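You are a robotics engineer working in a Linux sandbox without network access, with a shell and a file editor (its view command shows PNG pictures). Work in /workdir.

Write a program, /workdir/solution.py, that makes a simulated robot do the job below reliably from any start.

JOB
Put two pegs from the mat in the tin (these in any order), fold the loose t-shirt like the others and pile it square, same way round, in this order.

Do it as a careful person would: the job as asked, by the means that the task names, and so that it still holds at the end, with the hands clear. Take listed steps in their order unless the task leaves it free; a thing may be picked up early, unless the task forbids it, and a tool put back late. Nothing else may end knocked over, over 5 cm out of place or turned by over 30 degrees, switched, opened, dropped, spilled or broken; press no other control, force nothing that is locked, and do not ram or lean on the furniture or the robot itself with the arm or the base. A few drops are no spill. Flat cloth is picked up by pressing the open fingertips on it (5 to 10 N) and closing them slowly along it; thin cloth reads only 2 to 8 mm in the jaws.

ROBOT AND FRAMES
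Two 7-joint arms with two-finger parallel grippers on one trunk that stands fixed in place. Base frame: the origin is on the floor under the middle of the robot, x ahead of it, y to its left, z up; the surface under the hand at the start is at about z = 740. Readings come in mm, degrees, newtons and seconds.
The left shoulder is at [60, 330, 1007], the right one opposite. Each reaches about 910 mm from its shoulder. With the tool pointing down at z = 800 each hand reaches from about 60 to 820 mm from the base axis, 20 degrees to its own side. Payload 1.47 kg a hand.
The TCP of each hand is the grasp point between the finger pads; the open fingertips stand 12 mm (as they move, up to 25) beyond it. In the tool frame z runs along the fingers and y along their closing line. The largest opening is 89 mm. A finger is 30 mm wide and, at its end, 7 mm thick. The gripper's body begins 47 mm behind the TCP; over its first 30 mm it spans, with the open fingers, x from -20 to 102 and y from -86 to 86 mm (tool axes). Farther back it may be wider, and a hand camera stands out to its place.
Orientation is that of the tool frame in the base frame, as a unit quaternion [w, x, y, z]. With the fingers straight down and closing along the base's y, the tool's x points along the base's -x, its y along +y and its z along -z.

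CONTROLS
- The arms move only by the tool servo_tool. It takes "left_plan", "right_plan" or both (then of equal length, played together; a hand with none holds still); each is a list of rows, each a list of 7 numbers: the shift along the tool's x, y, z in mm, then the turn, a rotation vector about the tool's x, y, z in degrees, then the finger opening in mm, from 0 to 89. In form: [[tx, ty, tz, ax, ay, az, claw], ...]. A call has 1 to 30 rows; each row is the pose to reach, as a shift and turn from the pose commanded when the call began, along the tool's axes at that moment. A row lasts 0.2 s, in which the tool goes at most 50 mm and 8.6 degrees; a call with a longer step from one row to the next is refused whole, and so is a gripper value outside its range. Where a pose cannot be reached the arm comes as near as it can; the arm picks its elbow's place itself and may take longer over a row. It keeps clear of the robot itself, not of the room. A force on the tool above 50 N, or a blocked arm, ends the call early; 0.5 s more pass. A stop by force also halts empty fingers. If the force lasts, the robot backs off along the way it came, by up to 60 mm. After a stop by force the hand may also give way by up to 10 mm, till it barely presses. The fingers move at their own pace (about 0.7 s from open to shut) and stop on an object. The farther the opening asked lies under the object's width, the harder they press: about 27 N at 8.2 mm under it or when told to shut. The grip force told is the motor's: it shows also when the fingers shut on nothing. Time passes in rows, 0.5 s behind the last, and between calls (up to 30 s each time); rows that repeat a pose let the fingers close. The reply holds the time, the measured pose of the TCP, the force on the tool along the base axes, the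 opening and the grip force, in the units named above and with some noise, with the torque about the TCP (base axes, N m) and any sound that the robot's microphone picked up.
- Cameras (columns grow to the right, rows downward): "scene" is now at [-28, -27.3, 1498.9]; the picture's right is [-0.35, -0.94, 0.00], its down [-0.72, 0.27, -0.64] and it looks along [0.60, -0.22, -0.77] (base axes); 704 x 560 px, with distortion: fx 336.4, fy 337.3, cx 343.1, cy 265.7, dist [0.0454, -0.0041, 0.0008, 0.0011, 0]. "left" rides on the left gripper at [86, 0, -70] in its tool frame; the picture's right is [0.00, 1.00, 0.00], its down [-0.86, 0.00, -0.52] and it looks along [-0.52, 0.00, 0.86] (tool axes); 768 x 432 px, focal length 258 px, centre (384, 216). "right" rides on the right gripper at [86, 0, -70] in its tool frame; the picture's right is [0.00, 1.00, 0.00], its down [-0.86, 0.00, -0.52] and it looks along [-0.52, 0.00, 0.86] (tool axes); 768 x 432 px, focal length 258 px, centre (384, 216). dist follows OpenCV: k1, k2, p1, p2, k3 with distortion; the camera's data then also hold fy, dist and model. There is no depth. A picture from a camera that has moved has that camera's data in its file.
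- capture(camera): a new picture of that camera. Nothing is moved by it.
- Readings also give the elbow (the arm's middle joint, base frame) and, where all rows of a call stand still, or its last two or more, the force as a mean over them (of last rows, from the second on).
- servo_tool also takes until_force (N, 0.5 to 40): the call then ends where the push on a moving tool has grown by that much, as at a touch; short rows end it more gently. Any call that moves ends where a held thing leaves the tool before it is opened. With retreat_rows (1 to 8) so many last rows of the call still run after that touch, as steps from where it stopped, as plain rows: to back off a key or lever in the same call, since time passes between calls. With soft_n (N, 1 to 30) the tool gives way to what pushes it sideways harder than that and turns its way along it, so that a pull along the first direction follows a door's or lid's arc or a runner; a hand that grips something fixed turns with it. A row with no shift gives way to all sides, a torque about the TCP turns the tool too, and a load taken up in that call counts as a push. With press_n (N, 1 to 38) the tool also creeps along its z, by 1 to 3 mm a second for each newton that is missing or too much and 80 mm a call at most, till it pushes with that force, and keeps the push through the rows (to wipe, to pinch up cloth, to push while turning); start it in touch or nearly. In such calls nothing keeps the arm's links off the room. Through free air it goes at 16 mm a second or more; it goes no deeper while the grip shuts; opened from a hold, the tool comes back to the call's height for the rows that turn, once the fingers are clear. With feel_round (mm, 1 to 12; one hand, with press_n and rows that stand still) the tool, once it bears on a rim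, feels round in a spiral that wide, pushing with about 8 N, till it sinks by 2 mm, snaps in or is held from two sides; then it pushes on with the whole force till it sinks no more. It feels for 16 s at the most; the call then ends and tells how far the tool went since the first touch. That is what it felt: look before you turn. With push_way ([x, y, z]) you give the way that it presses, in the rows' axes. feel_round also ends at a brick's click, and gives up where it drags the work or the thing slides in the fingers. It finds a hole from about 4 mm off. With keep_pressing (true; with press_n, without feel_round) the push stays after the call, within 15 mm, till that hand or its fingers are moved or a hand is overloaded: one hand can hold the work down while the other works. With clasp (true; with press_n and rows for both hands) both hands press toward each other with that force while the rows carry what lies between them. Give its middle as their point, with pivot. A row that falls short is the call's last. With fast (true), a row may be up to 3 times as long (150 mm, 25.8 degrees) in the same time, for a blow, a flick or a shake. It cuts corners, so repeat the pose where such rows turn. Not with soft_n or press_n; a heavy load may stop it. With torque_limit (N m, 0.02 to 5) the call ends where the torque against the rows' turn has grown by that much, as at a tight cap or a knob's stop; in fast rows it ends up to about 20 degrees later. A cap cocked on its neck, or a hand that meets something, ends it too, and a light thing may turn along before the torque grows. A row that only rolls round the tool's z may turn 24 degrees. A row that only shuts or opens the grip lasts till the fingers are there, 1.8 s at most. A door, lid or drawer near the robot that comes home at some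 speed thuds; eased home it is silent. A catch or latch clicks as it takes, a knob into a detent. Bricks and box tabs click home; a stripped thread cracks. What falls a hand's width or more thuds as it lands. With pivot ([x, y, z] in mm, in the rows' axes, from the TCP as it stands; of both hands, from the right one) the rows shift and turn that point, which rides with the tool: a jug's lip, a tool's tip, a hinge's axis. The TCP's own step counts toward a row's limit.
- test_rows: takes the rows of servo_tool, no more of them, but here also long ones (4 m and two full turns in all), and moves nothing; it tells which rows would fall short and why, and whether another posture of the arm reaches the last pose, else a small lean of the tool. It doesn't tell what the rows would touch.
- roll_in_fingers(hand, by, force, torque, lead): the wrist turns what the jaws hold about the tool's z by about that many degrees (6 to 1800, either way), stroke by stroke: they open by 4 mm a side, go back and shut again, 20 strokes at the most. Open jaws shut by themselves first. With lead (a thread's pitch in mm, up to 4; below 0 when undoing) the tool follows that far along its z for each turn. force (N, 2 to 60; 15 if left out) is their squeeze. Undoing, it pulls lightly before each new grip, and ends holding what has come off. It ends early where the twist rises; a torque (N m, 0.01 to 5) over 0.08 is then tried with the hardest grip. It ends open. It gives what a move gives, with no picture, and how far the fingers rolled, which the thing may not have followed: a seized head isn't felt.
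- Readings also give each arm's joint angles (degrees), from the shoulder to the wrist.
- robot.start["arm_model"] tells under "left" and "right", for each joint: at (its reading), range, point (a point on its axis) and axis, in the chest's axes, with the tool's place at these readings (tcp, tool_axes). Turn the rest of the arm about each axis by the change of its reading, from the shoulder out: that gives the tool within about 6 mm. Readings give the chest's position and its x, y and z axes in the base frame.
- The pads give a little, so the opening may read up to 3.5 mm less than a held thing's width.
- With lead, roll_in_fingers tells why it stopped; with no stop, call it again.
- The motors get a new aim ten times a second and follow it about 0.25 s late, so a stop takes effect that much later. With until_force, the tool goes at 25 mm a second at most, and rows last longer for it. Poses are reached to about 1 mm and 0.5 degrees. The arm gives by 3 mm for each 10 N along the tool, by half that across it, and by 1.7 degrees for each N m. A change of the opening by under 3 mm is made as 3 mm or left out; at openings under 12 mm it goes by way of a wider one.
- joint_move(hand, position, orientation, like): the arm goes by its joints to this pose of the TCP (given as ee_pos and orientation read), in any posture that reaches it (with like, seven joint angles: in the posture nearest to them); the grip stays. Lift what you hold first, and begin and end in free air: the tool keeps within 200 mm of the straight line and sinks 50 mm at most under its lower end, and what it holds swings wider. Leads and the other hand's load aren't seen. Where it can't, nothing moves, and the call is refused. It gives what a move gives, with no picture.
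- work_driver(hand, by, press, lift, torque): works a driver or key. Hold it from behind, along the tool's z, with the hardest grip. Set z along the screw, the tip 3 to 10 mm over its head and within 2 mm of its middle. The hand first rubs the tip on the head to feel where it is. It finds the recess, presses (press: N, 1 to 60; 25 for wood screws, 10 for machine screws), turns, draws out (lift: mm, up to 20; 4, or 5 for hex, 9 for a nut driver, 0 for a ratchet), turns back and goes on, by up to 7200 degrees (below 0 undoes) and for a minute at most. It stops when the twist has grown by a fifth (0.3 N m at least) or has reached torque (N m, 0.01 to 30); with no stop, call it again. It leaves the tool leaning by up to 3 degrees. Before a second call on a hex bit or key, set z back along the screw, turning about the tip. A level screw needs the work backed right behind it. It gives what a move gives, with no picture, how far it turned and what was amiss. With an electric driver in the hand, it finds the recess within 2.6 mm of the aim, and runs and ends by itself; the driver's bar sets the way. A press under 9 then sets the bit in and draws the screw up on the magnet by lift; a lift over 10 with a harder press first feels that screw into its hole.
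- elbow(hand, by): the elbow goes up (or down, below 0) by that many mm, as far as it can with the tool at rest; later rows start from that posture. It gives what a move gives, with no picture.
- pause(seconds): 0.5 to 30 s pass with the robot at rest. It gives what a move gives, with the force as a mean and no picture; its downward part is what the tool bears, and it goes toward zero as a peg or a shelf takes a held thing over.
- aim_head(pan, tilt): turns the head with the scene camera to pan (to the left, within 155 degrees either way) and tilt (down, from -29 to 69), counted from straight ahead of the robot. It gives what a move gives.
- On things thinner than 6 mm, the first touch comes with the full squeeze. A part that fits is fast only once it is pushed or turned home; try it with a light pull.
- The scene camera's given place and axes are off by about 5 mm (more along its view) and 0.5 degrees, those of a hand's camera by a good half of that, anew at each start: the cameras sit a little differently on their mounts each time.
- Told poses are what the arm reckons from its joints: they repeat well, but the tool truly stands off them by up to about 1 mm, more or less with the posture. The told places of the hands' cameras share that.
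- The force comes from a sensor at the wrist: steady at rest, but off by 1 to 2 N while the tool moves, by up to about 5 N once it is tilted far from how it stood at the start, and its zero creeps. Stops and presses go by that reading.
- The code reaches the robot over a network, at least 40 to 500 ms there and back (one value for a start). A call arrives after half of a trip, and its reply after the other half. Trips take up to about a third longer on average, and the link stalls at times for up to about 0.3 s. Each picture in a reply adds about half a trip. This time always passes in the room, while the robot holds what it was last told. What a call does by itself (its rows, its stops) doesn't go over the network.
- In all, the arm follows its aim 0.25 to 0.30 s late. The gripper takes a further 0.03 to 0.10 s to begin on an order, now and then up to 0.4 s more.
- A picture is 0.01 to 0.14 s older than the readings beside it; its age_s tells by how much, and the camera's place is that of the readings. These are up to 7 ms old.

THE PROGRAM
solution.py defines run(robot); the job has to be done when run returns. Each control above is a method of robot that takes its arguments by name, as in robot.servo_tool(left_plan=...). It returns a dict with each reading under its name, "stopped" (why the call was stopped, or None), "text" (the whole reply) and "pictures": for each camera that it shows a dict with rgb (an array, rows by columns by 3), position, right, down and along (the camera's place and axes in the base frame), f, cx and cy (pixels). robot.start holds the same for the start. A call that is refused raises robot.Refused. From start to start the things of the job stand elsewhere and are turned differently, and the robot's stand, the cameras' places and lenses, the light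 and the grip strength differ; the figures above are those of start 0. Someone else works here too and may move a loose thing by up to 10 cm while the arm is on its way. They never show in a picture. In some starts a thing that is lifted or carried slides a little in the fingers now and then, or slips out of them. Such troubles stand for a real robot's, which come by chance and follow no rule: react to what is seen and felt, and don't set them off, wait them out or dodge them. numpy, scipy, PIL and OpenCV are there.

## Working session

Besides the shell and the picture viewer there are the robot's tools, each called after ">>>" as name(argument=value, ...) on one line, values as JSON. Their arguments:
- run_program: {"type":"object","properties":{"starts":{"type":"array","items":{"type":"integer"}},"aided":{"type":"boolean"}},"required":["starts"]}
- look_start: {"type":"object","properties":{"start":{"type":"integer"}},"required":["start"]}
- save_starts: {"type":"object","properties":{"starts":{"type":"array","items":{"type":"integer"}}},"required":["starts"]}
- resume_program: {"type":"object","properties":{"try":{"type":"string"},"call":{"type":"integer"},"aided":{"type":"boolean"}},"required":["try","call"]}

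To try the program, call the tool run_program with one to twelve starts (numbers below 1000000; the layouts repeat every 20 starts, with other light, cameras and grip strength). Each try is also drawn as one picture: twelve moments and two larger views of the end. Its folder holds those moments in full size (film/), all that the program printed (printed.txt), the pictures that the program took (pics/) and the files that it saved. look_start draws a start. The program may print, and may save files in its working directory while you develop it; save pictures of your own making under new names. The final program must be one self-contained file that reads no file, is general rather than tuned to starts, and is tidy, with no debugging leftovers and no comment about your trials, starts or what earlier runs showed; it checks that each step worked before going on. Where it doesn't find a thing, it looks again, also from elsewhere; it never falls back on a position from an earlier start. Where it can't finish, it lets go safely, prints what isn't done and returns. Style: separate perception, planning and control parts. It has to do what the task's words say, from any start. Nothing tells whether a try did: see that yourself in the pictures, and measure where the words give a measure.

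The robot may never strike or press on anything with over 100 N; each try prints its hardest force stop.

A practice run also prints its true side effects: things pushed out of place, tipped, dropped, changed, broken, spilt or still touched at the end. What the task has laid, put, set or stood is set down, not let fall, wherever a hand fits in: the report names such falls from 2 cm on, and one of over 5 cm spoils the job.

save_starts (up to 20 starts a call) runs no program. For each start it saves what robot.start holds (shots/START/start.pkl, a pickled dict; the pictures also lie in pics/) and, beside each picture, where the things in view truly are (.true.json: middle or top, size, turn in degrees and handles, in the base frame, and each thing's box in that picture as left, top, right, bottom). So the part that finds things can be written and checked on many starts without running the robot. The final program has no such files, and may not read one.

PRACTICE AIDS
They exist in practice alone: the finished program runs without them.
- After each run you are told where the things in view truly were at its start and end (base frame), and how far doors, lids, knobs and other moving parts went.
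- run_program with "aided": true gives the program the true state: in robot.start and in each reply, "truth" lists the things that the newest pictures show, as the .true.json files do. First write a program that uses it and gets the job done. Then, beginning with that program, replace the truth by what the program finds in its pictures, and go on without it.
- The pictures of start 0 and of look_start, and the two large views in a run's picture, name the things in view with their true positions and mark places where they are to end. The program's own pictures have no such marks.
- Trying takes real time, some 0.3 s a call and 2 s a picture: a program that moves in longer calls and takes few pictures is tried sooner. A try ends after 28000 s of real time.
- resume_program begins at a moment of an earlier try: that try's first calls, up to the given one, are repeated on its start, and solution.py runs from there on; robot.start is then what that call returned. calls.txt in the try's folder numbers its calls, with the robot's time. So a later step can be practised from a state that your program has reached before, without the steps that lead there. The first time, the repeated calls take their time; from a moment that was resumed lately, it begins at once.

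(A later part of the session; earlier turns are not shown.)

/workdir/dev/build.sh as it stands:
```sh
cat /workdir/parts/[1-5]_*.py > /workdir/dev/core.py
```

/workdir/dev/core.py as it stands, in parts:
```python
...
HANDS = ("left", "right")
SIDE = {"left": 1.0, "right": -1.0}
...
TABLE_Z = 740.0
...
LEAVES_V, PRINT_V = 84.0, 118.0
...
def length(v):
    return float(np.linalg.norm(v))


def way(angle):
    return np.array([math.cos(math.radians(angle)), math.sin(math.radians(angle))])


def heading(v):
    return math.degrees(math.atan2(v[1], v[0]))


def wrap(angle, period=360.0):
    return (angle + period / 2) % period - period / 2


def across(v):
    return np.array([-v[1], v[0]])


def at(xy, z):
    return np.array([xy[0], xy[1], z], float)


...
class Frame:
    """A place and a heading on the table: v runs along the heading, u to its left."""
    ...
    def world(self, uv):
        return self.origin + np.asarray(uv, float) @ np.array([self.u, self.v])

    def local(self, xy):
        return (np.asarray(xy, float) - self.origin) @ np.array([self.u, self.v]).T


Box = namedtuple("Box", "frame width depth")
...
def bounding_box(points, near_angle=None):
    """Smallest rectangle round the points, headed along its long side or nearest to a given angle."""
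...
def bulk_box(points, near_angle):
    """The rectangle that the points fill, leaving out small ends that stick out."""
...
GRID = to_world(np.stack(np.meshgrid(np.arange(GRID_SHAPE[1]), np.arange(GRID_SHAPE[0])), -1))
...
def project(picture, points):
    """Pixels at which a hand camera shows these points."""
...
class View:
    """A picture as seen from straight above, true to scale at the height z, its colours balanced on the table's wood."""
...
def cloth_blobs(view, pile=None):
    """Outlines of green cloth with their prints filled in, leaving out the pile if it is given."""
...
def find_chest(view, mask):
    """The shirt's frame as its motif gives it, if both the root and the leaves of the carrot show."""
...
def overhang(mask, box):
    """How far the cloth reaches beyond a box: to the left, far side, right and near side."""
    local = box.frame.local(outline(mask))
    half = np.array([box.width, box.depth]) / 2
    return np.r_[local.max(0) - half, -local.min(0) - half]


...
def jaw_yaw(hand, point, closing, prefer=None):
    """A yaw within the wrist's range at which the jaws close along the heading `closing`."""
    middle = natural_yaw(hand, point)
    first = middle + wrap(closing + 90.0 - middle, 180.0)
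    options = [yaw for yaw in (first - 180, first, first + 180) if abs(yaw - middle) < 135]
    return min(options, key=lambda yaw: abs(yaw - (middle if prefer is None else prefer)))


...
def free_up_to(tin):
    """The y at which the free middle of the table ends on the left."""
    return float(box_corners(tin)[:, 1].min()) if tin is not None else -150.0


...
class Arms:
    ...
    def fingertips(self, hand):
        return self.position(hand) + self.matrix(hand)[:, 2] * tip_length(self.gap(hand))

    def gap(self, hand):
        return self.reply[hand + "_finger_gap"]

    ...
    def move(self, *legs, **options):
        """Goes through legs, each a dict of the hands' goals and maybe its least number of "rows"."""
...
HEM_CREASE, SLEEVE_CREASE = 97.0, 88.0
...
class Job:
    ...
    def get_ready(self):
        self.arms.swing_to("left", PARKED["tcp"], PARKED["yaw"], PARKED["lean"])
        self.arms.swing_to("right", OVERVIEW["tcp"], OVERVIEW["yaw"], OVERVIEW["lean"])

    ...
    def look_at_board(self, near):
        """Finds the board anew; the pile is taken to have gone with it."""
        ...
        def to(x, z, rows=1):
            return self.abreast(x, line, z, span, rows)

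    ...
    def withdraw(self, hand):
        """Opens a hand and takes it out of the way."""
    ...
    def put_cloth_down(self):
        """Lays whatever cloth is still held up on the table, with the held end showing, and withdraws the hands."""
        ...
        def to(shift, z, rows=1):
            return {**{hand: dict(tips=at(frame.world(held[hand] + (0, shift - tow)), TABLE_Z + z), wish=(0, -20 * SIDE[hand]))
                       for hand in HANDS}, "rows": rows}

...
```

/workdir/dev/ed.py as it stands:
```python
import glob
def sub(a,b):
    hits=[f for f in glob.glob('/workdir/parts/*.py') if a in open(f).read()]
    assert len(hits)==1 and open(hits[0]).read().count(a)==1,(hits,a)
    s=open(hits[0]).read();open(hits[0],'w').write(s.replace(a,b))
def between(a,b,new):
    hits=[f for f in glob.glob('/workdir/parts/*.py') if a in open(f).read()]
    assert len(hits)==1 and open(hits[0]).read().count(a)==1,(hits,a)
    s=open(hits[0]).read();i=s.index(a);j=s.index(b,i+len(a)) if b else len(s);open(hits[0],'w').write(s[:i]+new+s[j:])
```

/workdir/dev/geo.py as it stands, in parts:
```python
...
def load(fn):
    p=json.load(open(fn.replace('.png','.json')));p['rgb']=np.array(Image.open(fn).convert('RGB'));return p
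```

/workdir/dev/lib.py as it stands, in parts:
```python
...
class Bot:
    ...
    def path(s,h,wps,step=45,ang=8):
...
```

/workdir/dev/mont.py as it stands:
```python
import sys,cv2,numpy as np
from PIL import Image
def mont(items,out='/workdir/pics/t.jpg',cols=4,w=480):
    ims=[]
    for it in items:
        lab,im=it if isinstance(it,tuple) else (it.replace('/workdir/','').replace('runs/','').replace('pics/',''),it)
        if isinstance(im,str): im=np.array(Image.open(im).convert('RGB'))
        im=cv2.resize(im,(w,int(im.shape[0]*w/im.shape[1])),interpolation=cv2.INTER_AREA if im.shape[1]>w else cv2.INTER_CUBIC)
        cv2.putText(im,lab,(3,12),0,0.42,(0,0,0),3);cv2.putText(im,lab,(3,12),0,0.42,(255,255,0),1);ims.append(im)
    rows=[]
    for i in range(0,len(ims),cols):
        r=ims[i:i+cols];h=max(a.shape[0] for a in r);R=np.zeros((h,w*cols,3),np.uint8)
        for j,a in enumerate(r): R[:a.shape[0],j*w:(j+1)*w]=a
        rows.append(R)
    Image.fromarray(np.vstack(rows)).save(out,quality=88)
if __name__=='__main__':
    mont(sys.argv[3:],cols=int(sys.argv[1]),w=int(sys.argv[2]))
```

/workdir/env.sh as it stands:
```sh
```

View /workdir/pics/t.jpg

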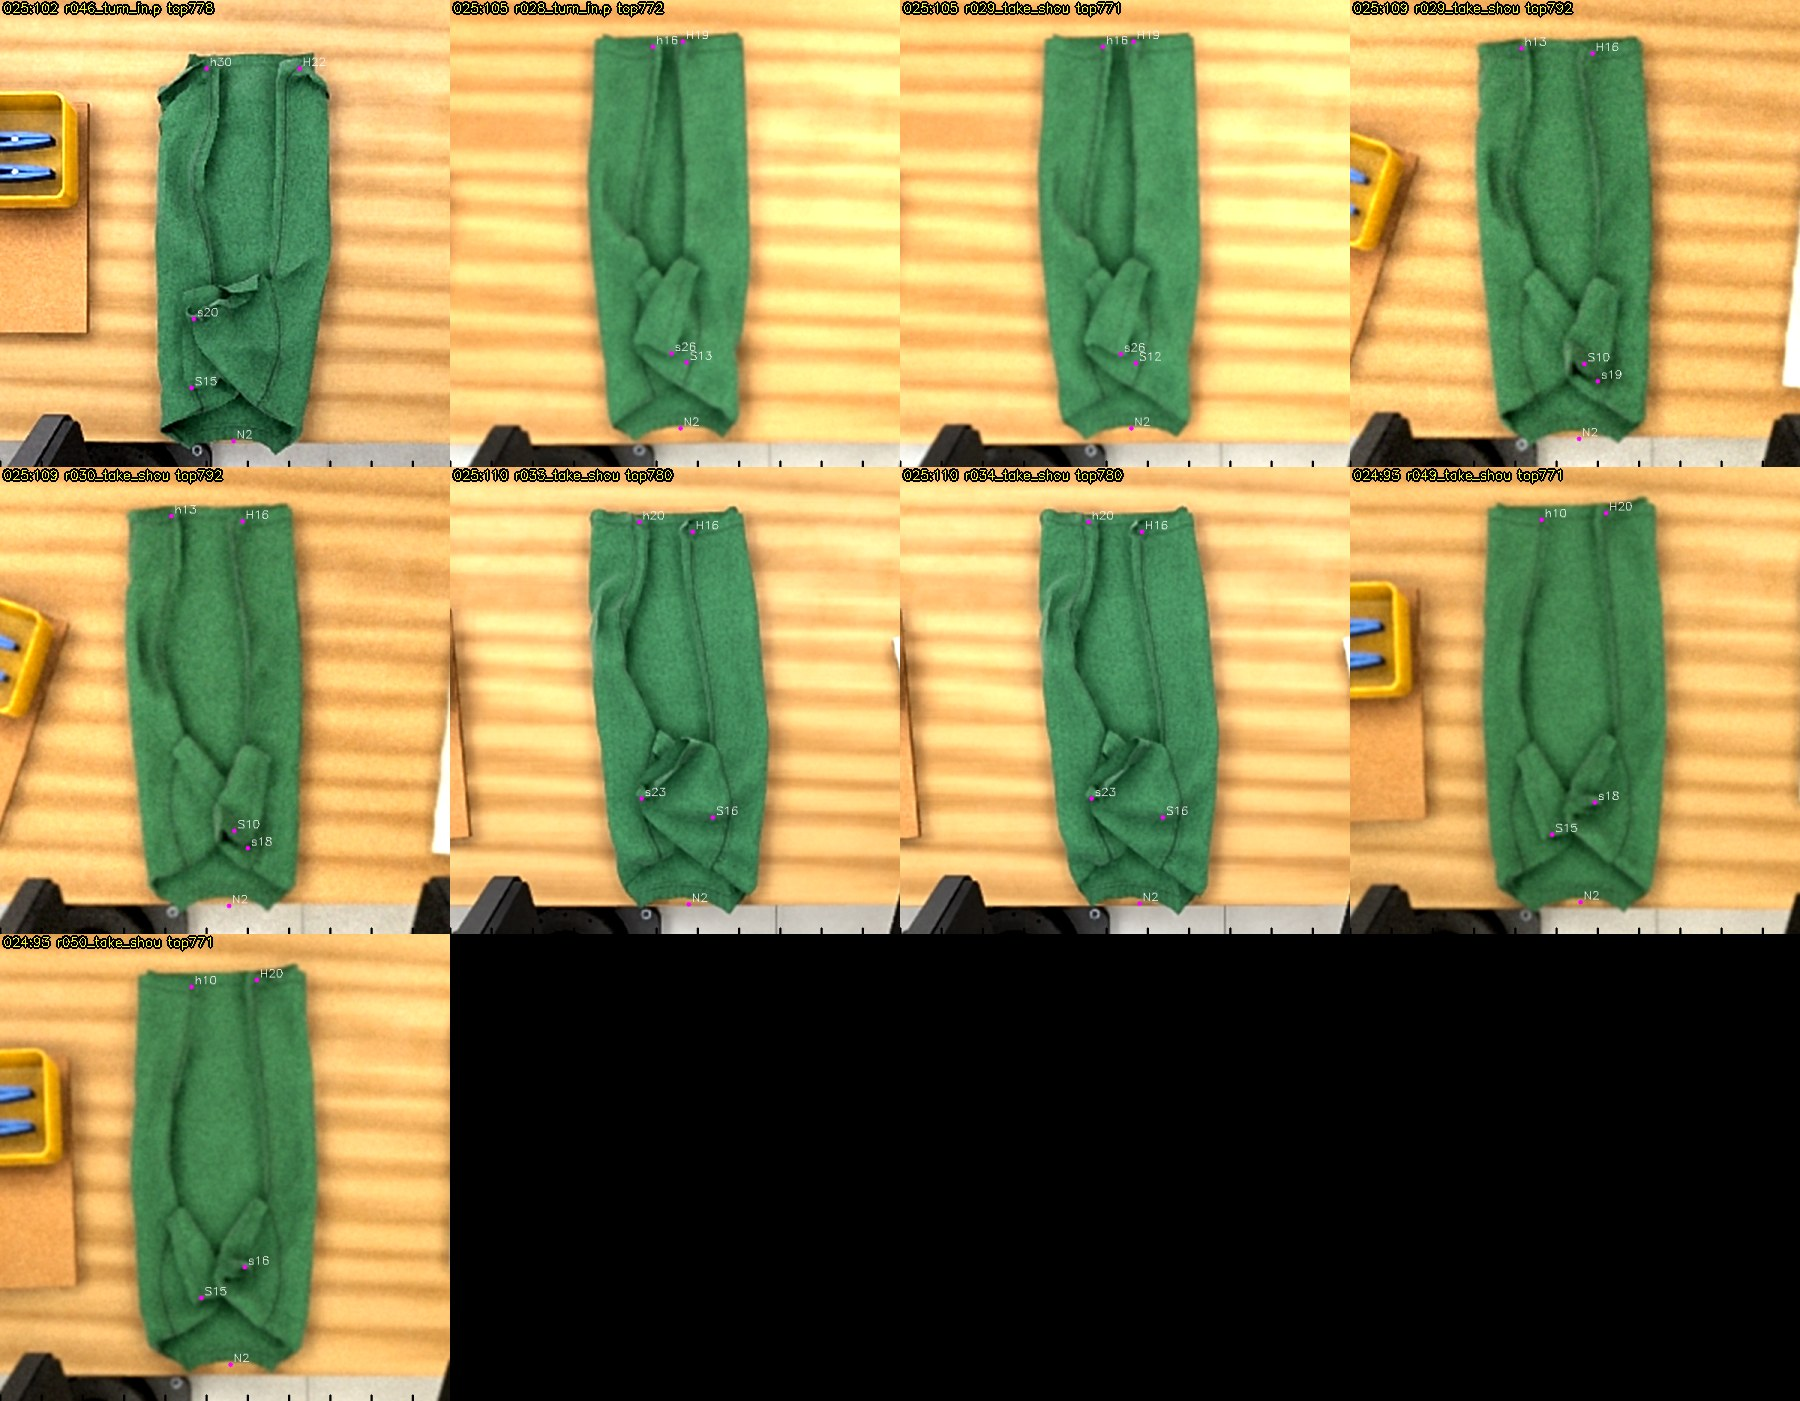

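```bash
cd /workdir; . ./env.sh; python3 - <<'E'
import re,glob,collections
import numpy as np
for f in sorted(glob.glob('runs/02[1-5]_start*/log.txt'))+sorted(glob.glob('runs/018_start*/log.txt')):
    L=open(f).read().split('\n')
    for i,l in enumerate(L):
        if '= shoulder_grips' in l:
            g=re.findall(r'\(\[([-\d.]+), ([-\d.]+)\]',l)
            out=[]
            for m in L[i+1:i+6]:
                if 'press' in m: out.append(re.sub(r' q .*','',m.split('press_n')[1]))
                if 'fold_in_half' in m or 'PRINT' in m: break
            st=[x for x in L[i-3:i] if 'find_strip' in x]
            print(f[5:17],st[-1].split('find_strip')[1] if st else '',g,out)
c=collections.Counter()
for f in glob.glob('runs/0[12]*_start*/log.txt'):
    for g in re.findall(r'gap ([\d.]+)',open(f).read()):
        if float(g)<3: c[float(g)]+=1
print(sorted(c.items()))
E
grep -h "fold_over\|press" runs/025_start105/log.txt | sed 's/ q .*//' | sed -n 5,16p; grep -rh "left the tool" runs/025*/calls.txt runs/025*/printed.txt | head -3; head -3 runs/025_start105/calls.txt | cut -c1-300
```

```text
021_start64/  F(288,-321,-2.1) [('314.4', '-250.3'), ('308.6', '-398.0')] [' l [325,-261,769] gap 2.3 F [-1.0,1.2,6.4]', ' r [320,-392,769] gap 2.3 F [-1.0,-0.7,6.8]']
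023_start64/  F(291,-316,-3.0) [('320.4', '-242.4'), ('306.6', '-392.1')] [' l [329,-253,770] gap 4.4 F [-1.7,0.7,6.9]', ' r [318,-385,768] gap 2.3 F [-0.9,0.4,6.8]']
024_start93/  F(284,-364,0.6) [('306.5', '-292.1'), ('306.5', '-437.8')] [' l [319,-302,769] gap 2.3 F [-1.7,0.4,5.5]', ' r [318,-430,770] gap 0.0 F [-1.8,0.3,6.3]']
024_start93/  F(293,-365,0.7) [('323.1', '-294.2'), ('321.0', '-435.6')] [' l [336,-304,771] gap 4.3 F [-2.0,1.8,7.4]', ' r [332,-428,770] gap 3.6 F [-1.8,-0.1,6.3]']
024_start98/  F(285,-349,2.0) [('304.6', '-274.0'), ('306.4', '-423.7')] [' l [315,-285,769] gap 2.0 F [-0.8,0.8,7.1]', ' r [317,-415,769] gap 2.0 F [-1.8,-1.2,7.0]']
025_start102  F(289,-350,-2.1) [('310.4', '-274.3'), ('306.6', '-424.0')] [' l [321,-285,771] gap 2.7 F [-0.8,0.2,6.4]', ' r [318,-417,770] gap 3.1 F [-2.3,-0.4,7.9]']
025_start105  F(293,-344,0.9) [('314.6', '-272.1'), ('314.5', '-415.8')] [' l [325,-282,770] gap 0.0 F [-1.4,0.9,6.4]']
025_start105  F(294,-346,1.2) [('321.1', '-278.1'), ('319.0', '-415.5')] [' l [332,-288,770] gap 1.1 F [-2.1,0.7,7.6]', ' r [331,-408,771] gap 3.3 F [-1.1,-1.8,6.4]']
025_start109  F(285,-363,2.0) [('308.6', '-288.0'), ('308.4', '-435.7')] [' l [320,-298,771] gap 0.0 F [-0.8,1.0,6.8]']
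025_start109  F(285,-363,2.0) [('311.2', '-291.9'), ('314.9', '-433.4')] [' l [323,-303,770] gap 1.7 F [-0.2,-0.2,5.9]', ' r [326,-425,770] gap 3.6 F [-2.0,-0.7,7.6]']
025_start110  F(292,-358,3.2) [('306.6', '-279.9'), ('316.4', '-431.6')] [' l [317,-289,770] gap 0.0 F [-1.6,0.3,6.6]']
025_start110  F(296,-359,3.7) [('315.3', '-287.7'), ('324.8', '-431.2')] [' l [325,-298,771] gap 0.0 F [-0.7,0.0,7.0]']
025_start110  F(298,-361,3.9) [('320.0', '-293.5'), ('331.1', '-430.7')] [' l [330,-303,770] gap 3.6 F [-1.9,1.2,7.5]', ' r [342,-424,770] gap 3.6 F [-1.9,-1.2,7.0]']
018_start64/  [('314.5', '-252.3'), ('310.6', '-400.0')] [' l [325,-263,770] gap 2.1 F [-0.7,-0.8,6.7]', ' r [322,-392,769] gap 2.1 F [-1.5,-0.1,6.9]']
018_start67/  [('316.6', '-254.0'), ('314.5', '-401.8')] [' l [328,-264,771] gap 0.0 F [-1.6,-0.3,6.5]']
018_start67/  [('323.1', '-264.1'), ('316.9', '-397.5')] [' l [334,-275,771] gap 1.9 F [-1.6,0.9,7.1]', ' r [328,-389,770] gap 2.4 F [-1.4,0.6,5.0]']
018_start72/  [('320.5', '-270.1'), ('314.5', '-421.9')] [' l [330,-280,770] gap 2.0 F [-1.4,-0.2,6.7]', ' r [326,-415,769] gap 2.0 F [-2.1,-0.6,7.4]']
[(0.0, 18), (0.5, 1), (0.9, 1), (1.1, 3), (1.2, 3), (1.3, 4), (1.5, 7), (1.6, 13), (1.7, 11), (1.8, 3), (1.9, 21), (2.0, 57), (2.1, 34), (2.2, 23), (2.3, 71), (2.4, 44), (2.5, 32), (2.6, 13), (2.7, 50), (2.8, 68), (2.9, 47)]
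[962|140.7|c71] pinch.press 7 press_n r [726,-184,767] gap 2.4 F [0.3,1.0,4.8]
[991|143.1|c72] turn_in.fold_over 8 r [724,-332,775] gap 2.4 F [0.6,0.3,-2.3]
[1015|145.2|c74] fold_over.let_go 3 r [724,-363,838] gap 22.4 F [0.8,-0.1,-2.6]
[1134|160.4|c80] pinch.press 7 press_n r [447,-145,769] gap 4.0 F [-0.8,-2.3,7.0]
[1171|162.9|c81] turn_in.fold_over 8 r [430,-393,776] gap 3.5 F [0.7,-0.4,-1.5]
[1198|165.3|c83] fold_over.let_go 3 r [429,-424,840] gap 21.6 F [0.6,0.2,-2.2]
[1246|175.5|c89] pinch.press 7 press_n r [725,-501,767] gap 4.0 F [0.1,-2.1,6.5]
[1284|178.8|c90] turn_in.fold_over 8 r [723,-359,773] gap 2.9 F [0.3,-0.7,0.8]
[1310|181.2|c92] fold_over.let_go 3 r [723,-328,839] gap 21.6 F [0.0,-0.9,1.3]
[1458|197.3|c98] pinch.press 7 press_n r [446,-541,769] gap 4.8 F [0.0,-0.1,7.1]
[1501|200.0|c99] turn_in.fold_over 8 r [430,-294,778] gap 4.4 F [0.1,-0.7,0.6]
[1531|202.2|c101] fold_over.let_go 3 r [430,-264,842] gap 22.4 F [0.4,-1.1,0.4]
1 3.6 s joint_move
2 7.0 s joint_move
3 9.0 s servo_tool
```

```bash
cd /workdir; . ./env.sh; cat > tmp/fin.py <<'E'
"""fin.py run starts : last pack picture and last board picture"""
import sys,glob,os
run=sys.argv[1];a=[]
for s in sys.argv[2].split(','):
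    fs=sorted(os.path.basename(f) for f in glob.glob(f'/workdir/runs/{run}_start{s}/r[0-9]*.png'))
    p=[f[:4] for f in fs if 'look_at_pack' in f][-1:]+[f[:4] for f in fs if 'look_at_board' in f][-1:]
    if p: a.append(f"'{run}:{s}:{'|'.join(p)}'")
os.system('python3 /workdir/tmp/v2.py 4 450 '+' '.join(a))
E
python3 tmp/fin.py 025 109,110,102; grep -h "until_force" runs/01[78]*/log.txt runs/02[45]*/log.txt | grep lay_stretched | python3 -c "
import sys,re
for l in sys.stdin:
    y=re.findall(r'\[\d+,(-?\d+),\d+\] gap ([\d.]+)',l);print(int(y[0][0])-int(y[1][0]),y[0][1],y[1][1],'stop' if 'stopped' in l else '',end=' | ')
"
```

```text
470 5.6 2.0 stop | 509 3.6 3.1 stop | 532 3.1 3.1 stop | 473 2.5 5.3 stop | 456 3.7 2.3 stop | 502 3.2 3.2 stop | 520 3.9 3.2 stop | 517 3.2 3.7 stop | 510 2.3 3.7 stop | 519 3.9 3.7 stop | 469 4.4 3.2 stop | 473 2.8 3.7 stop | 514 2.8 3.2 stop | 517 3.7 3.2 stop | 509 7.1 3.2 stop | 524 3.2 4.4 stop | 545 0.0 3.7 stop | 530 6.8 3.2 stop | 544 3.6 3.2 stop | 440 5.2 4.4 stop | 520 2.4 3.6 stop | 459 3.6 2.8 stop | 423 2.8 6.0 stop | 469 2.1 3.1 stop | 528 3.1 3.1 stop | 478 6.6 3.5 stop | 513 4.9 3.1 stop | 495 2.4 4.9 stop | 505 6.1 2.6 stop | 556 3.5 3.2 stop | 500 3.2 3.5 stop | 475 6.7 3.8 stop | 459 3.2 3.5 stop | 499 2.8 3.1 stop | 492 3.1 3.7 stop | 516 2.5 4.7 stop | 502 2.8 5.6 stop | 491 3.1 6.8 stop | 482 3.5 2.8 stop | 479 3.1 3.1 stop | 514 2.8 2.8 stop | 514 3.1 4.5 stop | 490 2.4 1.9 stop | 489 2.9 3.2 stop | 486 4.0 3.5 stop | 469 2.9 5.1 stop | 493 5.2 2.3 stop | 495 5.2 2.4 stop | 533 4.5 3.1 stop | 532 5.2 4.8 stop | 526 2.2 3.3 stop | 474 3.3 3.7 stop | 496 6.1 2.7 stop | 509 3.4 4.6 stop | 512 4.6 4.2 stop | 541 1.5 3.4 stop | 455 2.7 4.2 stop | 549 6.8 4.2 stop | 508 2.3 3.4 stop | 516 3.6 3.6 stop | 509 3.3 3.6 stop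 | 557 3.6 5.3 stop | 514 5.6 3.6 stop | 473 4.8 2.7 stop | 537 4.7 0.0 stop | 502 3.5 2.7 stop | 488 3.5 3.5 stop | 493 5.3 0.0 stop | 486 5.7 2.1 stop | 544 3.2 3.6 stop | 528 2.0 3.6 stop | 
```

View /workdir/pics/t.jpg

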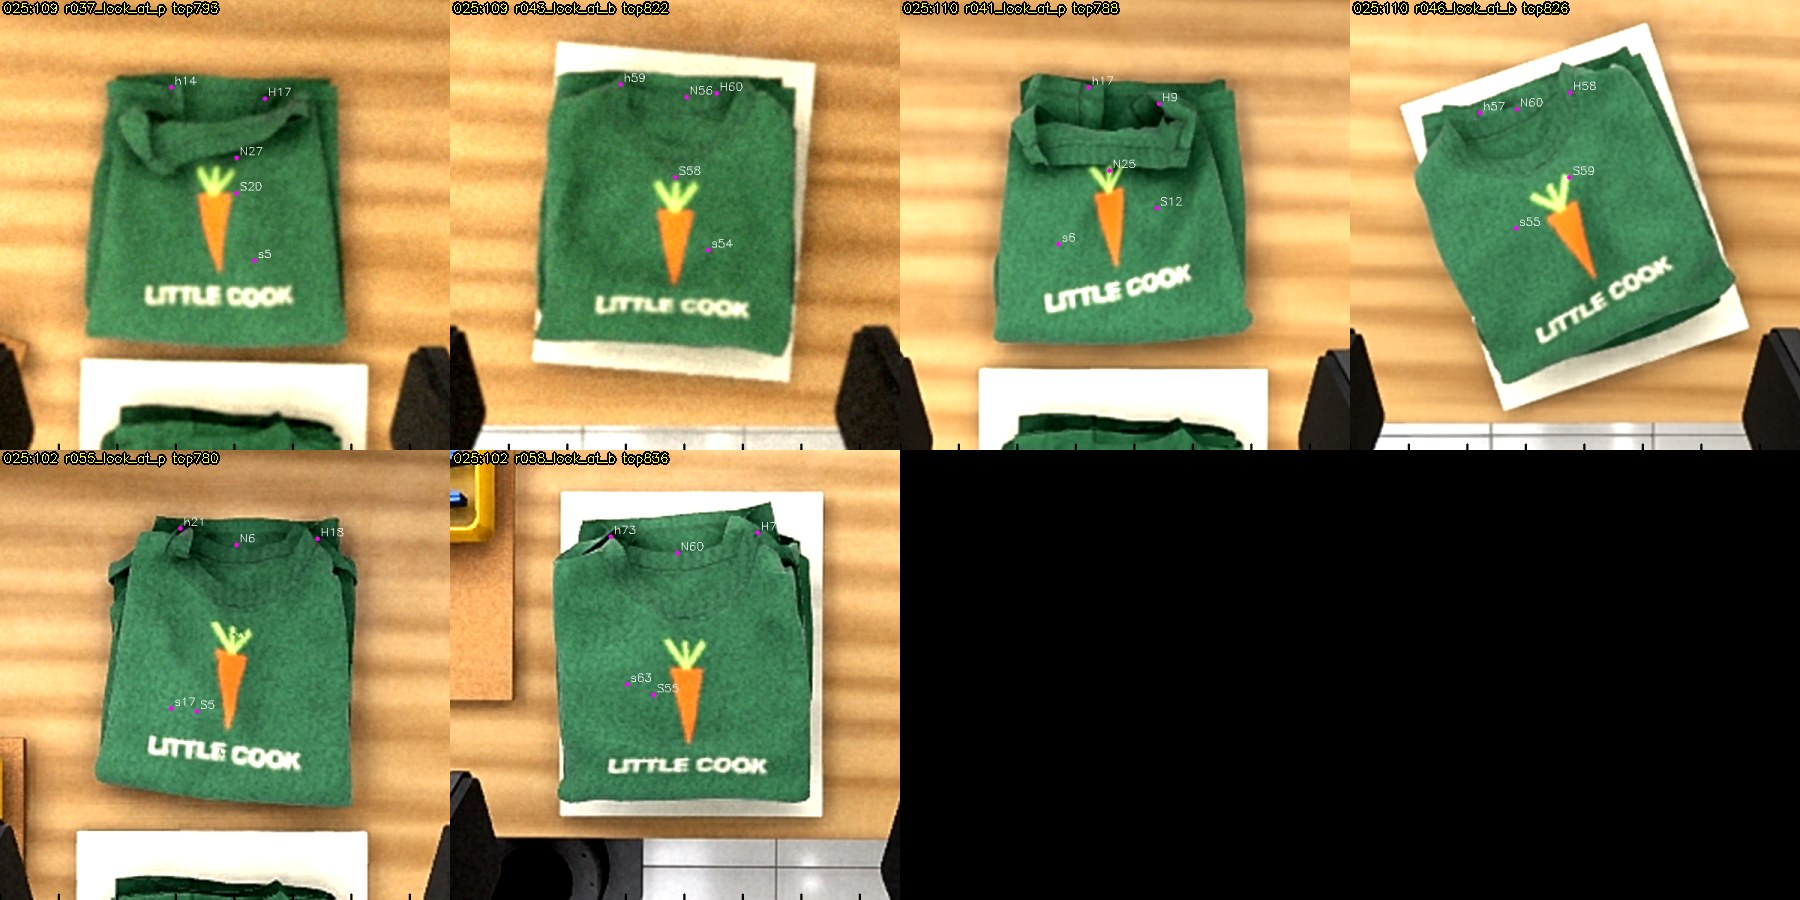

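```bash
cd /workdir; . ./env.sh; cat dev/geo.py | head -30; python3 - <<'E'
import json
d=json.load(open('/workdir/runs/025_start109/r009_find_pile.json'))
for t in d['all']:
    if 'folded' in t['name'] or 'board' in t['name']: print(t)
d=json.load(open('/workdir/runs/025_start109/r043_look_at_board.json'))
for t in d['all']: print(t)
E
ls runs/025_start109/pics | tail -5; cat runs/025_start109/pics/$(ls runs/025_start109/pics | tail -2 | head -1) | cut -c1-600
```

```text
import numpy as np, cv2, pickle, json
from PIL import Image
def cam_project(p,P):
    P=np.asarray(P,float)
    d=P-np.asarray(p['position'])
    x=d@np.asarray(p['right']);y=d@np.asarray(p['down']);z=d@np.asarray(p['along'])
    z=np.where(z<1,np.nan,z)
    x=x/z;y=y/z
    if 'dist' in p:
        k1,k2,p1,p2,k3=p['dist'];r2=x*x+y*y
        k=1+k1*r2+k2*r2*r2+k3*r2**3
        x,y=x*k+2*p1*x*y+p2*(r2+2*x*x),y*k+p1*(r2+2*y*y)+2*p2*x*y
        x=np.where(r2>4,np.nan,x)
    return np.stack([x*p['f']+p['cx'],y*p.get('fy',p['f'])+p['cy']],-1)
def top(p,z=740,xr=(150,1000),yr=(-1100,900),res=1.5):
    xs=np.arange(xr[1],xr[0],-res);ys=np.arange(yr[1],yr[0],-res)
    X,Y=np.meshgrid(xs,ys,indexing='ij')
    uv=np.nan_to_num(cam_project(p,np.stack([X,Y,np.full_like(X,z)],-1)),nan=-10).astype(np.float32)
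    return cv2.remap(np.ascontiguousarray(p['rgb']),uv[...,0],uv[...,1],cv2.INTER_LINEAR)
def grid(im,xr=(150,1000),yr=(-1100,900),res=1.5,step=100):
    im=im.copy()
    for x in range(int(np.ceil(xr[0]/step)*step),int(xr[1]),step):
        r=int((xr[1]-x)/res);cv2.line(im,(0,r),(12,r),(255,255,0),1);cv2.putText(im,str(x),(14,r+4),0,0.4,(255,255,0),1)
        for y in range(int(np.ceil(yr[0]/step)*step),int(yr[1]),step):
            c=int((yr[1]-y)/res);cv2.circle(im,(c,r),1,(255,255,0),-1)
    for y in range(int(np.ceil(yr[0]/step)*step),int(yr[1]),step):
        c=int((yr[1]-y)/res);cv2.putText(im,str(y),(c-15,12),0,0.4,(255,255,0),1)
    return im
def load(fn):
    p=json.load(open(fn.replace('.png','.json')));p['rgb']=np.array(Image.open(fn).convert('RGB'));return p
{'name': 'folded green t-shirt', 'centre': [488.0, -767.0, 779.0], 'size': [215.0, 244.0, 21.0], 'yaw': -95.0, 'tilt': 0, 'foot_top_z': [769.0, 789.0]}
{'name': 'folded green t-shirt', 'centre': [497.0, -768.0, 758.0], 'size': [215.0, 244.0, 21.0], 'yaw': -97.0, 'tilt': 0, 'foot_top_z': [746.0, 770.0]}
{'name': 'cream linen board', 'centre': [493.0, -765.0, 744.0], 'size': [250.0, 310.0, 8.0], 'yaw': -96.0, 'tilt': 0, 'foot_top_z': [740.0, 748.0]}
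{'name': 'peg', 'centre': [607.0, -90.0, 760.0], 'size': [74.0, 18.0, 16.0], 'yaw': -110.0, 'tilt': 0, 'foot_top_z': [752.0, 768.0]}
{'name': 'tin', 'top': [586.0, -92.0, 752.0], 'size': [110.0, 110.0], 'yaw': -109.0}
{'name': 'peg', 'centre': [570.0, -78.0, 760.0], 'size': [74.0, 18.0, 16.0], 'yaw': -110.0, 'tilt': 0, 'foot_top_z': [752.0, 768.0]}
{'name': 'green t-shirt', 'centre': [487.0, -768.0, 801.0], 'corners': [[376.0, -870.0, 799.0], [603.0, -877.0, 796.0], [613.0, -668.0, 784.0], [386.0, -653.0, 806.0]], 'top_z': 822.0, 'own_corners': [[606.0, -722.0, 799.0], [598.0, -803.0, 800.0], [466.0, -796.0, 794.0], [527.0, -768.0, 798.0]], 'lies_open': 0.29, 'neck': [595.0, -778.0, 796.0]}
{'name': 'mat', 'centre': [520.0, -69.0, 744.0], 'size': [140.0, 280.0, 8.0], 'yaw': -109.0, 'tilt': 0, 'foot_top_z': [740.0, 748.0]}
{'name': 'folded green t-shirt', 'centre': [492.0, -774.0, 779.0], 'size': [215.0, 244.0, 21.0], 'yaw': -93.0, 'tilt': 0, 'foot_top_z': [769.0, 789.0]}
{'name': 'tin', 'centre': [586.0, -92.0, 768.0], 'size': [120.0, 120.0, 40.0], 'yaw': -109.0, 'tilt': 0, 'foot_top_z': [748.0, 788.0]}
{'name': 'folded green t-shirt', 'centre': [501.0, -774.0, 758.0], 'size': [215.0, 244.0, 21.0], 'yaw': -96.0, 'tilt': 0, 'foot_top_z': [746.0, 770.0]}
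{'name': 'cream linen board', 'centre': [497.0, -771.0, 744.0], 'size': [250.0, 310.0, 8.0], 'yaw': -94.0, 'tilt': 0, 'foot_top_z': [740.0, 748.0]}
203_right.png
205_right.json
205_right.png
207_left.json
207_left.png
{"position": [471.1, -29.9, 1140.1], "right": [-0.0043, -1.0, 0.0067], "down": [-1.0, 0.0044, 0.0071], "along": [-0.0071, -0.0066, -1.0], "f": 258.5, "cx": 384.0, "cy": 216.0, "age_s": 0.049}
```

```bash
cd /workdir; . ./env.sh; cat > tmp/ev.py <<'E'
"""ev.py run:start ... : the laid shirt against the true pile (aided runs)"""
import sys,glob,os
sys.path.insert(0,'/workdir/dev')
from core import *
from geo import load
from mont import mont
it=[]
for a in sys.argv[1:]:
    run,s=a.split(':')
    f=sorted(glob.glob(f'/workdir/runs/{run}_start{s}/r*look_at_board.png'))[-1];p=load(f);t=p['truth']
    pile=sorted([x for x in p['all'] if 'folded' in x['name']],key=lambda x:-x['centre'][2])
    fr=[Frame(x['centre'][:2],x['yaw']+90) for x in pile]
    view=View(p,799);mask=min(cloth_blobs(view),key=lambda m:length(GRID[m].mean(0)-fr[0].origin))
    b=bulk_box(GRID[mask],fr[0].angle);m=bounding_box(GRID[mask],fr[0].angle)
    print(a,'bulk %.0fx%.0f'%b[1:],'off u,v',fr[0].local(b.frame.origin).round(),'turn %.0f'%wrap(b.frame.angle-fr[0].angle),'minrect %.0fx%.0f'%m[1:],'over L,far,R,near',overhang(mask,Box(fr[0],215,244)).round(),'stick',overhang(mask,b).round(),'top',t['top_z'],'corners',fr[0].local(np.array(t['corners'])[:,:2]).round().astype(int).tolist(),'mid',fr[0].local(t['centre'][:2]).round(),'neck',fr[0].local(t['neck'][:2]).round(),'lower',fr[0].local(fr[-1].origin).round())
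    g=np.arange(170,-170,-0.75);U,V=np.meshgrid(g,g);P=fr[0].world(np.dstack([U,V]));P=np.dstack([P,np.full(U.shape,799)])
    im=cv2.remap(np.ascontiguousarray(p['rgb']),project(p,P).astype(np.float32),None,cv2.INTER_CUBIC)
    md=np.median(im[180:270,180:270,1]);im=np.clip((im.astype(float)-md*0.3)*190/md,0,255).astype(np.uint8)
    px=lambda u,v:(int((170-u)/0.75),int((170-v)/0.75))
    cv2.rectangle(im,px(107.5,122),px(-107.5,-122),(255,0,255),1)
    it.append((a,im))
mont(it,cols=min(4,len(it)),w=450)
E
python3 tmp/ev.py 023:64 024:93 024:98 025:102 025:109 025:110; python3 - <<'E'
import sys;sys.path.insert(0,'/workdir/dev')
from core import *
from geo import load
from PIL import Image
p=load('/workdir/runs/025_start109/r009_find_pile.png');x=[x for x in p['all'] if 'folded' in x['name']][0];fr=Frame(x['centre'][:2],x['yaw']+90)
g=np.arange(170,-170,-0.75);U,V=np.meshgrid(g,g);P=fr.world(np.dstack([U,V]));P=np.dstack([P,np.full(U.shape,783)])
im=cv2.remap(np.ascontiguousarray(p['rgb']),project(p,P).astype(np.float32),None,cv2.INTER_CUBIC)
md=np.median(im[180:270,180:270,1]);im=np.clip((im.astype(float)-md*0.3)*190/md,0,255).astype(np.uint8)
px=lambda u,v:(int((170-u)/0.75),int((170-v)/0.75))
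cv2.rectangle(im,px(107.5,122),px(-107.5,-122),(255,0,255),1)
t=Image.open('/workdir/pics/t.jpg');t.paste(Image.fromarray(im).resize((450,450)),(1350,450));t.save('/workdir/pics/t.jpg',quality=90)
E
```

```text
023:64 bulk 219x240 off u,v [5. 8.] turn -1 minrect 232x249 over L,far,R,near [20. 12. -2. -6.] stick [13.  6.  1.  4.] top 831.0 corners [[113, -93], [-99, -101], [-94, 132], [111, 124]] mid [7. 7.] neck [ -6. 120.] lower [3. 8.]
024:93 bulk 232x244 off u,v [11.  2.] turn 1 minrect 240x255 over L,far,R,near [26.  9. -1.  1.] stick [5. 5. 3. 5.] top 822.0 corners [[116, -115], [-106, -114], [-84, 128], [119, 111]] mid [  9. -11.] neck [-9. 95.] lower [5. 9.]
024:98 bulk 237x245 off u,v [10.  5.] turn -1 minrect 244x250 over L,far,R,near [24.  9.  6. -1.] stick [4. 4. 4. 2.] top 825.0 corners [[121, -102], [-113, -115], [-95, 120], [112, 125]] mid [ 5. -5.] neck [  0. 101.] lower [4. 9.]
025:102 bulk 218x249 off u,v [ 7. -0.] turn 0 minrect 222x260 over L,far,R,near [11. 11. -4.  5.] stick [2. 8. 2. 4.] top 836.0 corners [[118, -116], [-96, -121], [-64, 129], [120, 88]] mid [ 15. -15.] neck [11. 88.] lower [5. 9.]
025:109 bulk 216x236 off u,v [12.  7.] turn 1 minrect 221x240 over L,far,R,near [14.  5. -9. -8.] stick [3. 2. 2. 4.] top 822.0 corners [[-102, -111], [-97, 116], [112, 115], [115, -112]] mid [ 6. -5.] neck [  1. 103.] lower [0. 9.]
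025:110 bulk 221x239 off u,v [11. 13.] turn 1 minrect 226x250 over L,far,R,near [ 19.  15.  -4. -12.] stick [4. 6. 2. 4.] top 826.0 corners [[111, -109], [-101, -99], [-89, 127], [99, 131]] mid [9. 2.] neck [ 21. 111.] lower [ 9. 12.]
```

View /workdir/pics/t.jpg

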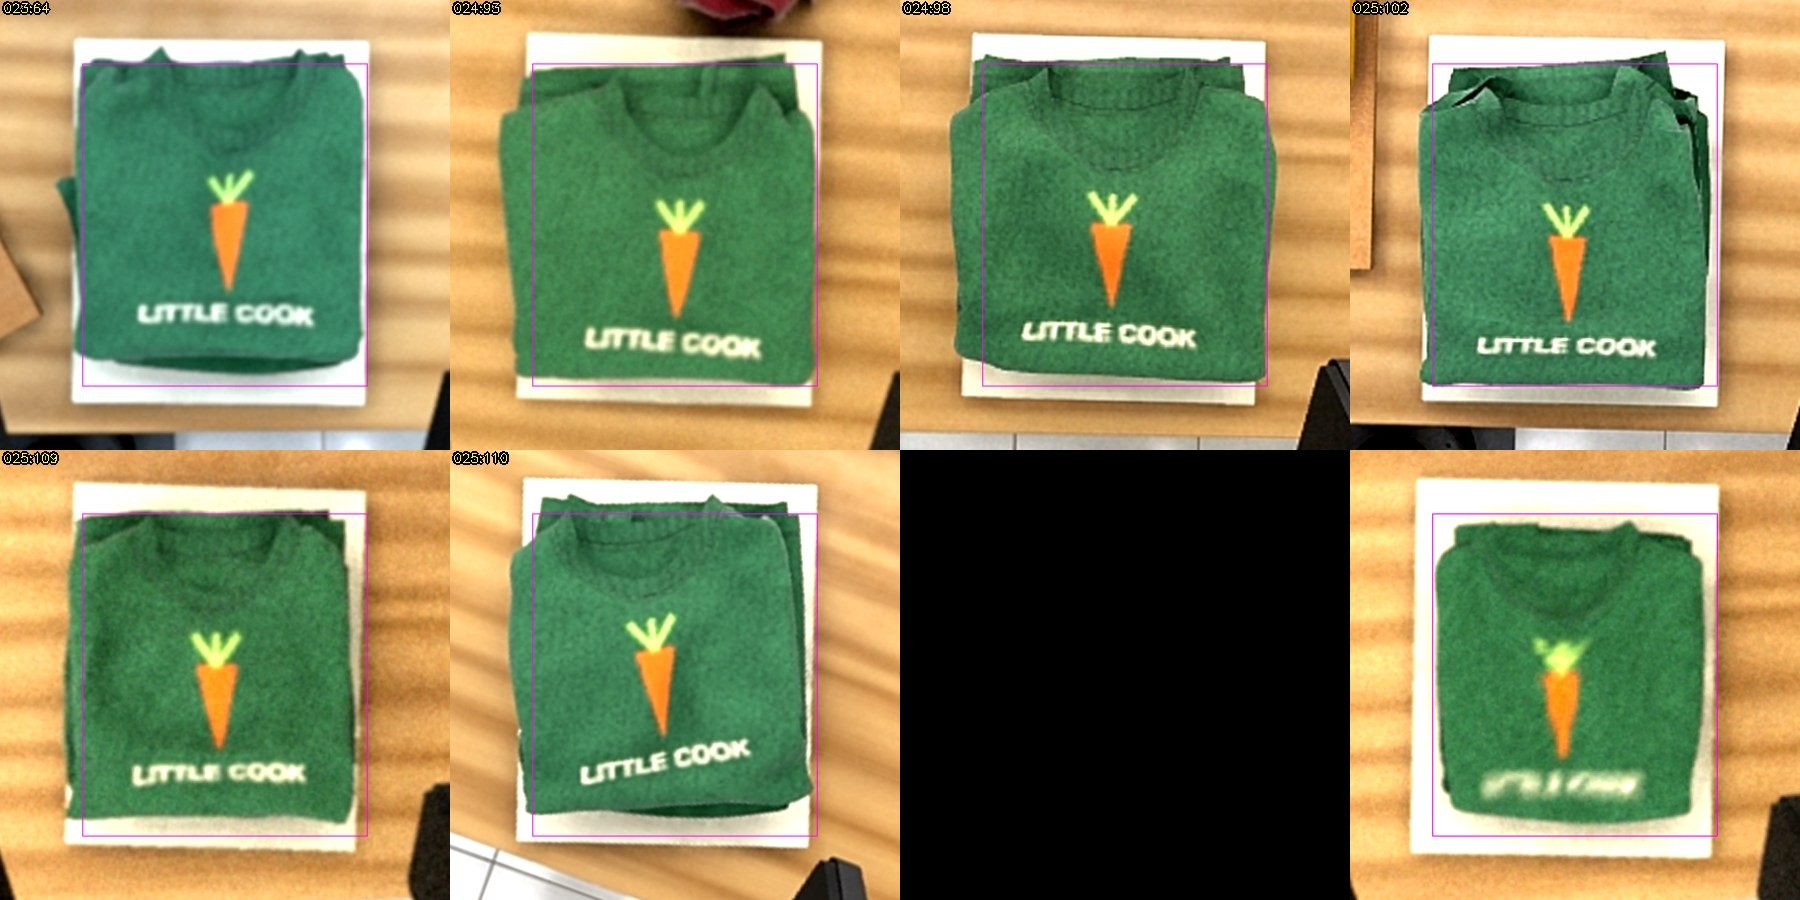

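```bash
cd /workdir; . ./env.sh; cat > tmp/e.py <<'E'
import sys; sys.path.insert(0,'/workdir/dev')
from ed import sub, between
sub('''HEM_CREASE, SLEEVE_CREASE = 97.0, 88.0
LIFT, BITE = 180.0, 13.0''','''HEM_CREASE, SLEEVE_CREASE = 97.0, 89.0
LIFT, PILE_AIM = 170.0, (-6.0, -14.0)''')
sub("self.pile.frame.world((0, -BITE))","self.pile.frame.world(PILE_AIM)")
sub("self.gap(hand) > 1.0","self.gap(hand) > 0.6")
sub("NECK * (side, 1) + 26 * slope","NECK * (side, 1) + 18 * slope")
sub("26.0, -12 * side * across(inward))","26.0, -8 * side * across(inward))")
sub('''        arms.move(to(480, line, 1190, 580, 16), until_force=2)''','''        arms.move(to(480, line, 1190, 580, 28), until_force=2)''')
sub('''                lowest, failures = None, failures + 1
                self.put_cloth_down()''','''                lowest, failures = self.put_cloth_down(), failures + 1''')
sub('''        """Lays whatever cloth is still held up on the table, with the held end showing, and withdraws the hands."""''',
'''        """Lays whatever cloth is still held up on the table and withdraws the hands; returns where the held end lies."""''')
sub('''        if keeper:
            line = min(free_up_to(self.tin) - 150, -320.0)
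            with contextlib.suppress(Mishap):
                arms.move({keeper: dict(tips=at(arms.fingertips(keeper), max(arms.fingertips(keeper)[2], 1000)))},
                          {keeper: dict(tips=np.array([560, line, 1230]))})
                arms.move({keeper: dict(tips=np.array([590, line, 1000]))}, {keeper: dict(tips=np.array([380, line, TABLE_Z + 40]))})
            self.withdraw(keeper)
''','''        if keeper is None:
            return None
        line = min(free_up_to(self.tin) - 150, -320.0)
        with contextlib.suppress(Mishap):
            arms.move({keeper: dict(tips=at(arms.fingertips(keeper), max(arms.fingertips(keeper)[2], 1000)))},
                      {keeper: dict(tips=np.array([560, line, 1230]))})
            arms.move({keeper: dict(tips=np.array([590, line, 1000]))}, {keeper: dict(tips=np.array([380, line, TABLE_Z + 40]))})
        self.withdraw(keeper)
        return np.array([350.0, line])
''')
sub('''    if overhang(mask, pile).max() > 28:
        return "it hangs over the pile's edge"
    chest = find_chest(view, mask)
    if chest is None or abs(wrap(chest.angle - pile.frame.angle - 180)) > 20:
        return "it is not the same way round"
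''','''    if overhang(mask, pile).max() > 30:
        return "it hangs over the pile's edge"
    chest = find_chest(view, mask)
    if chest is None or abs(wrap(chest.angle - pile.frame.angle - 180)) > 25:
        return "it is not the same way round"
    if np.abs(pile.frame.local(chest.world((0, LEAVES_V))) - (0, pile.depth / 2 - LEAVES_V)).max() > 32:
        return "its collar is not in its place"
''')
E
python3 tmp/e.py; sh dev/build.sh; python3 - <<'E'
import sys,glob;sys.path.insert(0,'/workdir/dev')
from core import *
from geo import load
for a in '023:64 024:93 024:98 025:102 025:109 025:110'.split():
    run,s=a.split(':')
    p=load(sorted(glob.glob(f'/workdir/runs/{run}_start{s}/r*look_at_board.png'))[-1])
    x=max([x for x in p['all'] if 'folded' in x['name']],key=lambda x:x['centre'][2]);fr=Frame(x['centre'][:2],x['yaw']+90);fr=Frame(fr.world((4,3)),fr.angle)
    view=View(p,793);mask=min(cloth_blobs(view),key=lambda m:length(GRID[m].mean(0)-fr.origin));c=find_chest(view,mask)
    print(a,round(wrap(c.angle-fr.angle-180)),(fr.local(c.world((0,LEAVES_V)))-(0,113-LEAVES_V)).round())
E
cp tmp/exp.py tmp/exp_full.py; cat > tmp/exp.py <<'E'
import numpy as np
def exp(spy,core):
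    from core import Job,SIDE,HANDS,way,across,at,jaw_yaw,heading,Mishap
    job=Job(spy);job.get_ready();arms=job.arms
    for x,z in ((322,800),(640,870)):
      for lean in (8,4):
        for span in (140,120,110,100,90,80):
            goal={}
            for h,s in SIDE.items():
                inward=way(-25*s);tips=np.array([x,-350+s*span/2,z])
                goal[h]=dict(tips=tips,yaw=jaw_yaw(h,tips,heading(inward),s*65),claw=0 if x>400 else 20,**(dict(lean=-lean*s*across(inward)) if x<400 else dict(wish=(0,-20*s))))
            spy.log('TEST',x,lean,span)
            try: arms.move(goal,{'rows':1})
            except Mishap as m: spy.log('MISHAP',m)
        if x>400: break
E
```

```text
023:64 -3 [-9. -2.]
024:93 -2 [ -7. -22.]
024:98 -1 [  6. -17.]
025:102 2 [  3. -26.]
025:109 3 [  3. -10.]
025:110 10 [13. -0.]
```

>>> run_program(starts=[3], aided=true)

```text
start 3: the program ran to its end; ended at 31 s after 26 calls; force stops 0; side effects: none; picture: runs/026_start3/film.png
truly, at the start (base frame, mm): peg middle [483.0, 3.0, 756.0], turned -83.0 degrees; tin top [592.0, -11.0, 752.0], turned -97.0 degrees; peg middle [424.0, 11.0, 756.0], turned -108.0 degrees; green t-shirt middle [524.0, -365.0, 775.0], its own corners (two of the hem, then the upper outer ends) [[443.0, -360.0, 742.0], [519.0, -342.0, 741.0], [541.0, -463.0, 741.0], [463.0, -292.0, 743.0]], the middle of its top edge [615.0, -418.0, 741.0], 17% lying open; mat middle [523.0, -2.0, 744.0], turned -97.0 degrees; tin middle [592.0, -11.0, 768.0], turned -97.0 degrees
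truly, at the end (base frame, mm): peg middle [483.0, 3.0, 756.0], turned -83.0 degrees; tin top [592.0, -11.0, 752.0], turned -97.0 degrees; peg middle [424.0, 11.0, 756.0], turned -108.0 degrees; green t-shirt middle [525.0, -365.0, 774.0], its own corners (two of the hem, then the upper outer ends) [[443.0, -360.0, 742.0], [519.0, -342.0, 741.0], [541.0, -463.0, 741.0], [463.0, -292.0, 743.0]], the middle of its top edge [615.0, -418.0, 741.0], 17% lying open; tin middle [592.0, -11.0, 768.0], turned -97.0 degrees; mat middle [523.0, -2.0, 744.0], turned -97.0 degrees; folded green t-shirt middle [500.0, -794.0, 758.0], turned -77.0 degrees; folded green t-shirt middle [490.0, -807.0, 779.0], turned -74.0 degrees
```

```bash
cd /workdir; grep -v "pic\|joint" runs/026_start3/log.txt | sed 's/gap [0-9.]* F \[[^]]*\] q \[[^]]*\]//g; s/out of reach, approached as far as the arm can//' | paste - - | cut -c1-260
```

```text
[12|7.8|c2] TEST 322 8 140	[20|11.7|c3]  16 l [322,-277,825] ; r [325,-421,824] ; 
[20|11.7|c3] TEST 322 8 120	[22|12.7|c4]  2 l [323,-287,823] ; r [323,-413,824] ; 
[22|12.7|c4] TEST 322 8 110	[24|13.7|c5]  2 l [324,-293,823] ; r [324,-408,824] ; 
[24|13.7|c5] TEST 322 8 100	[26|14.7|c6]  2 l [323,-297,824] ; r [323,-402,824] ; 
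[26|14.7|c6] TEST 322 8 90	[28|15.7|c7]  2 l [324,-302,824] ; r [324,-399,824] ; 
[28|15.7|c7] TEST 322 8 80	[29|16.7|c8]  2 l [325,-306,823] ; r [323,-394,824] ; 
[29|16.7|c8] TEST 322 4 140	[31|17.7|c9]  2 l [321,-280,826] ; r [323,-419,824] ; 
[31|17.7|c9] TEST 322 4 120	[32|18.7|c10]  2 l [323,-288,823] ; r [323,-412,824] ; 
[32|18.7|c10] TEST 322 4 110	[34|19.7|c11]  2 l [323,-294,824] ; r [322,-406,824] ; 
[34|19.7|c11] TEST 322 4 100	[37|20.6|c12]  2 l [322,-298,824] ; r [323,-402,824] ; 
[37|20.6|c12] TEST 322 4 90	[39|21.6|c13]  2 l [324,-301,823] ; r [324,-400,824] ; 
[39|21.6|c13] TEST 322 4 80	[40|22.4|c14]  2 l [325,-301,824] ; r [324,-397,824] ;  left hand : row 1 (row 1: the arm would meet the other arm; short by 3.0 mm and 1.0 degrees)
[40|22.4|c14] TEST 640 8 140	[54|24.8|c15]  8 l [632,-272,889] ; r [638,-411,893] ; 
[58|24.8|c16] TEST 640 8 120	[65|26.0|c17]  2 l [633,-275,888] ; r [640,-419,894] ; 
[67|26.0|c18] TEST 640 8 110	[70|27.1|c19]  2 l [632,-279,888] ; r [640,-413,894] ; 
[72|27.1|c20] TEST 640 8 100	[74|28.3|c21]  2 l [633,-284,888] ; r [640,-409,893] ; 
[75|28.3|c22] TEST 640 8 90	[77|29.5|c23]  2 l [632,-289,887] ; r [640,-403,894] ; 
[79|29.5|c24] TEST 640 8 80	[81|30.6|c25]  2 l [632,-293,887] ; r [639,-398,893] ; 
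[82|30.6|c26] END	
```

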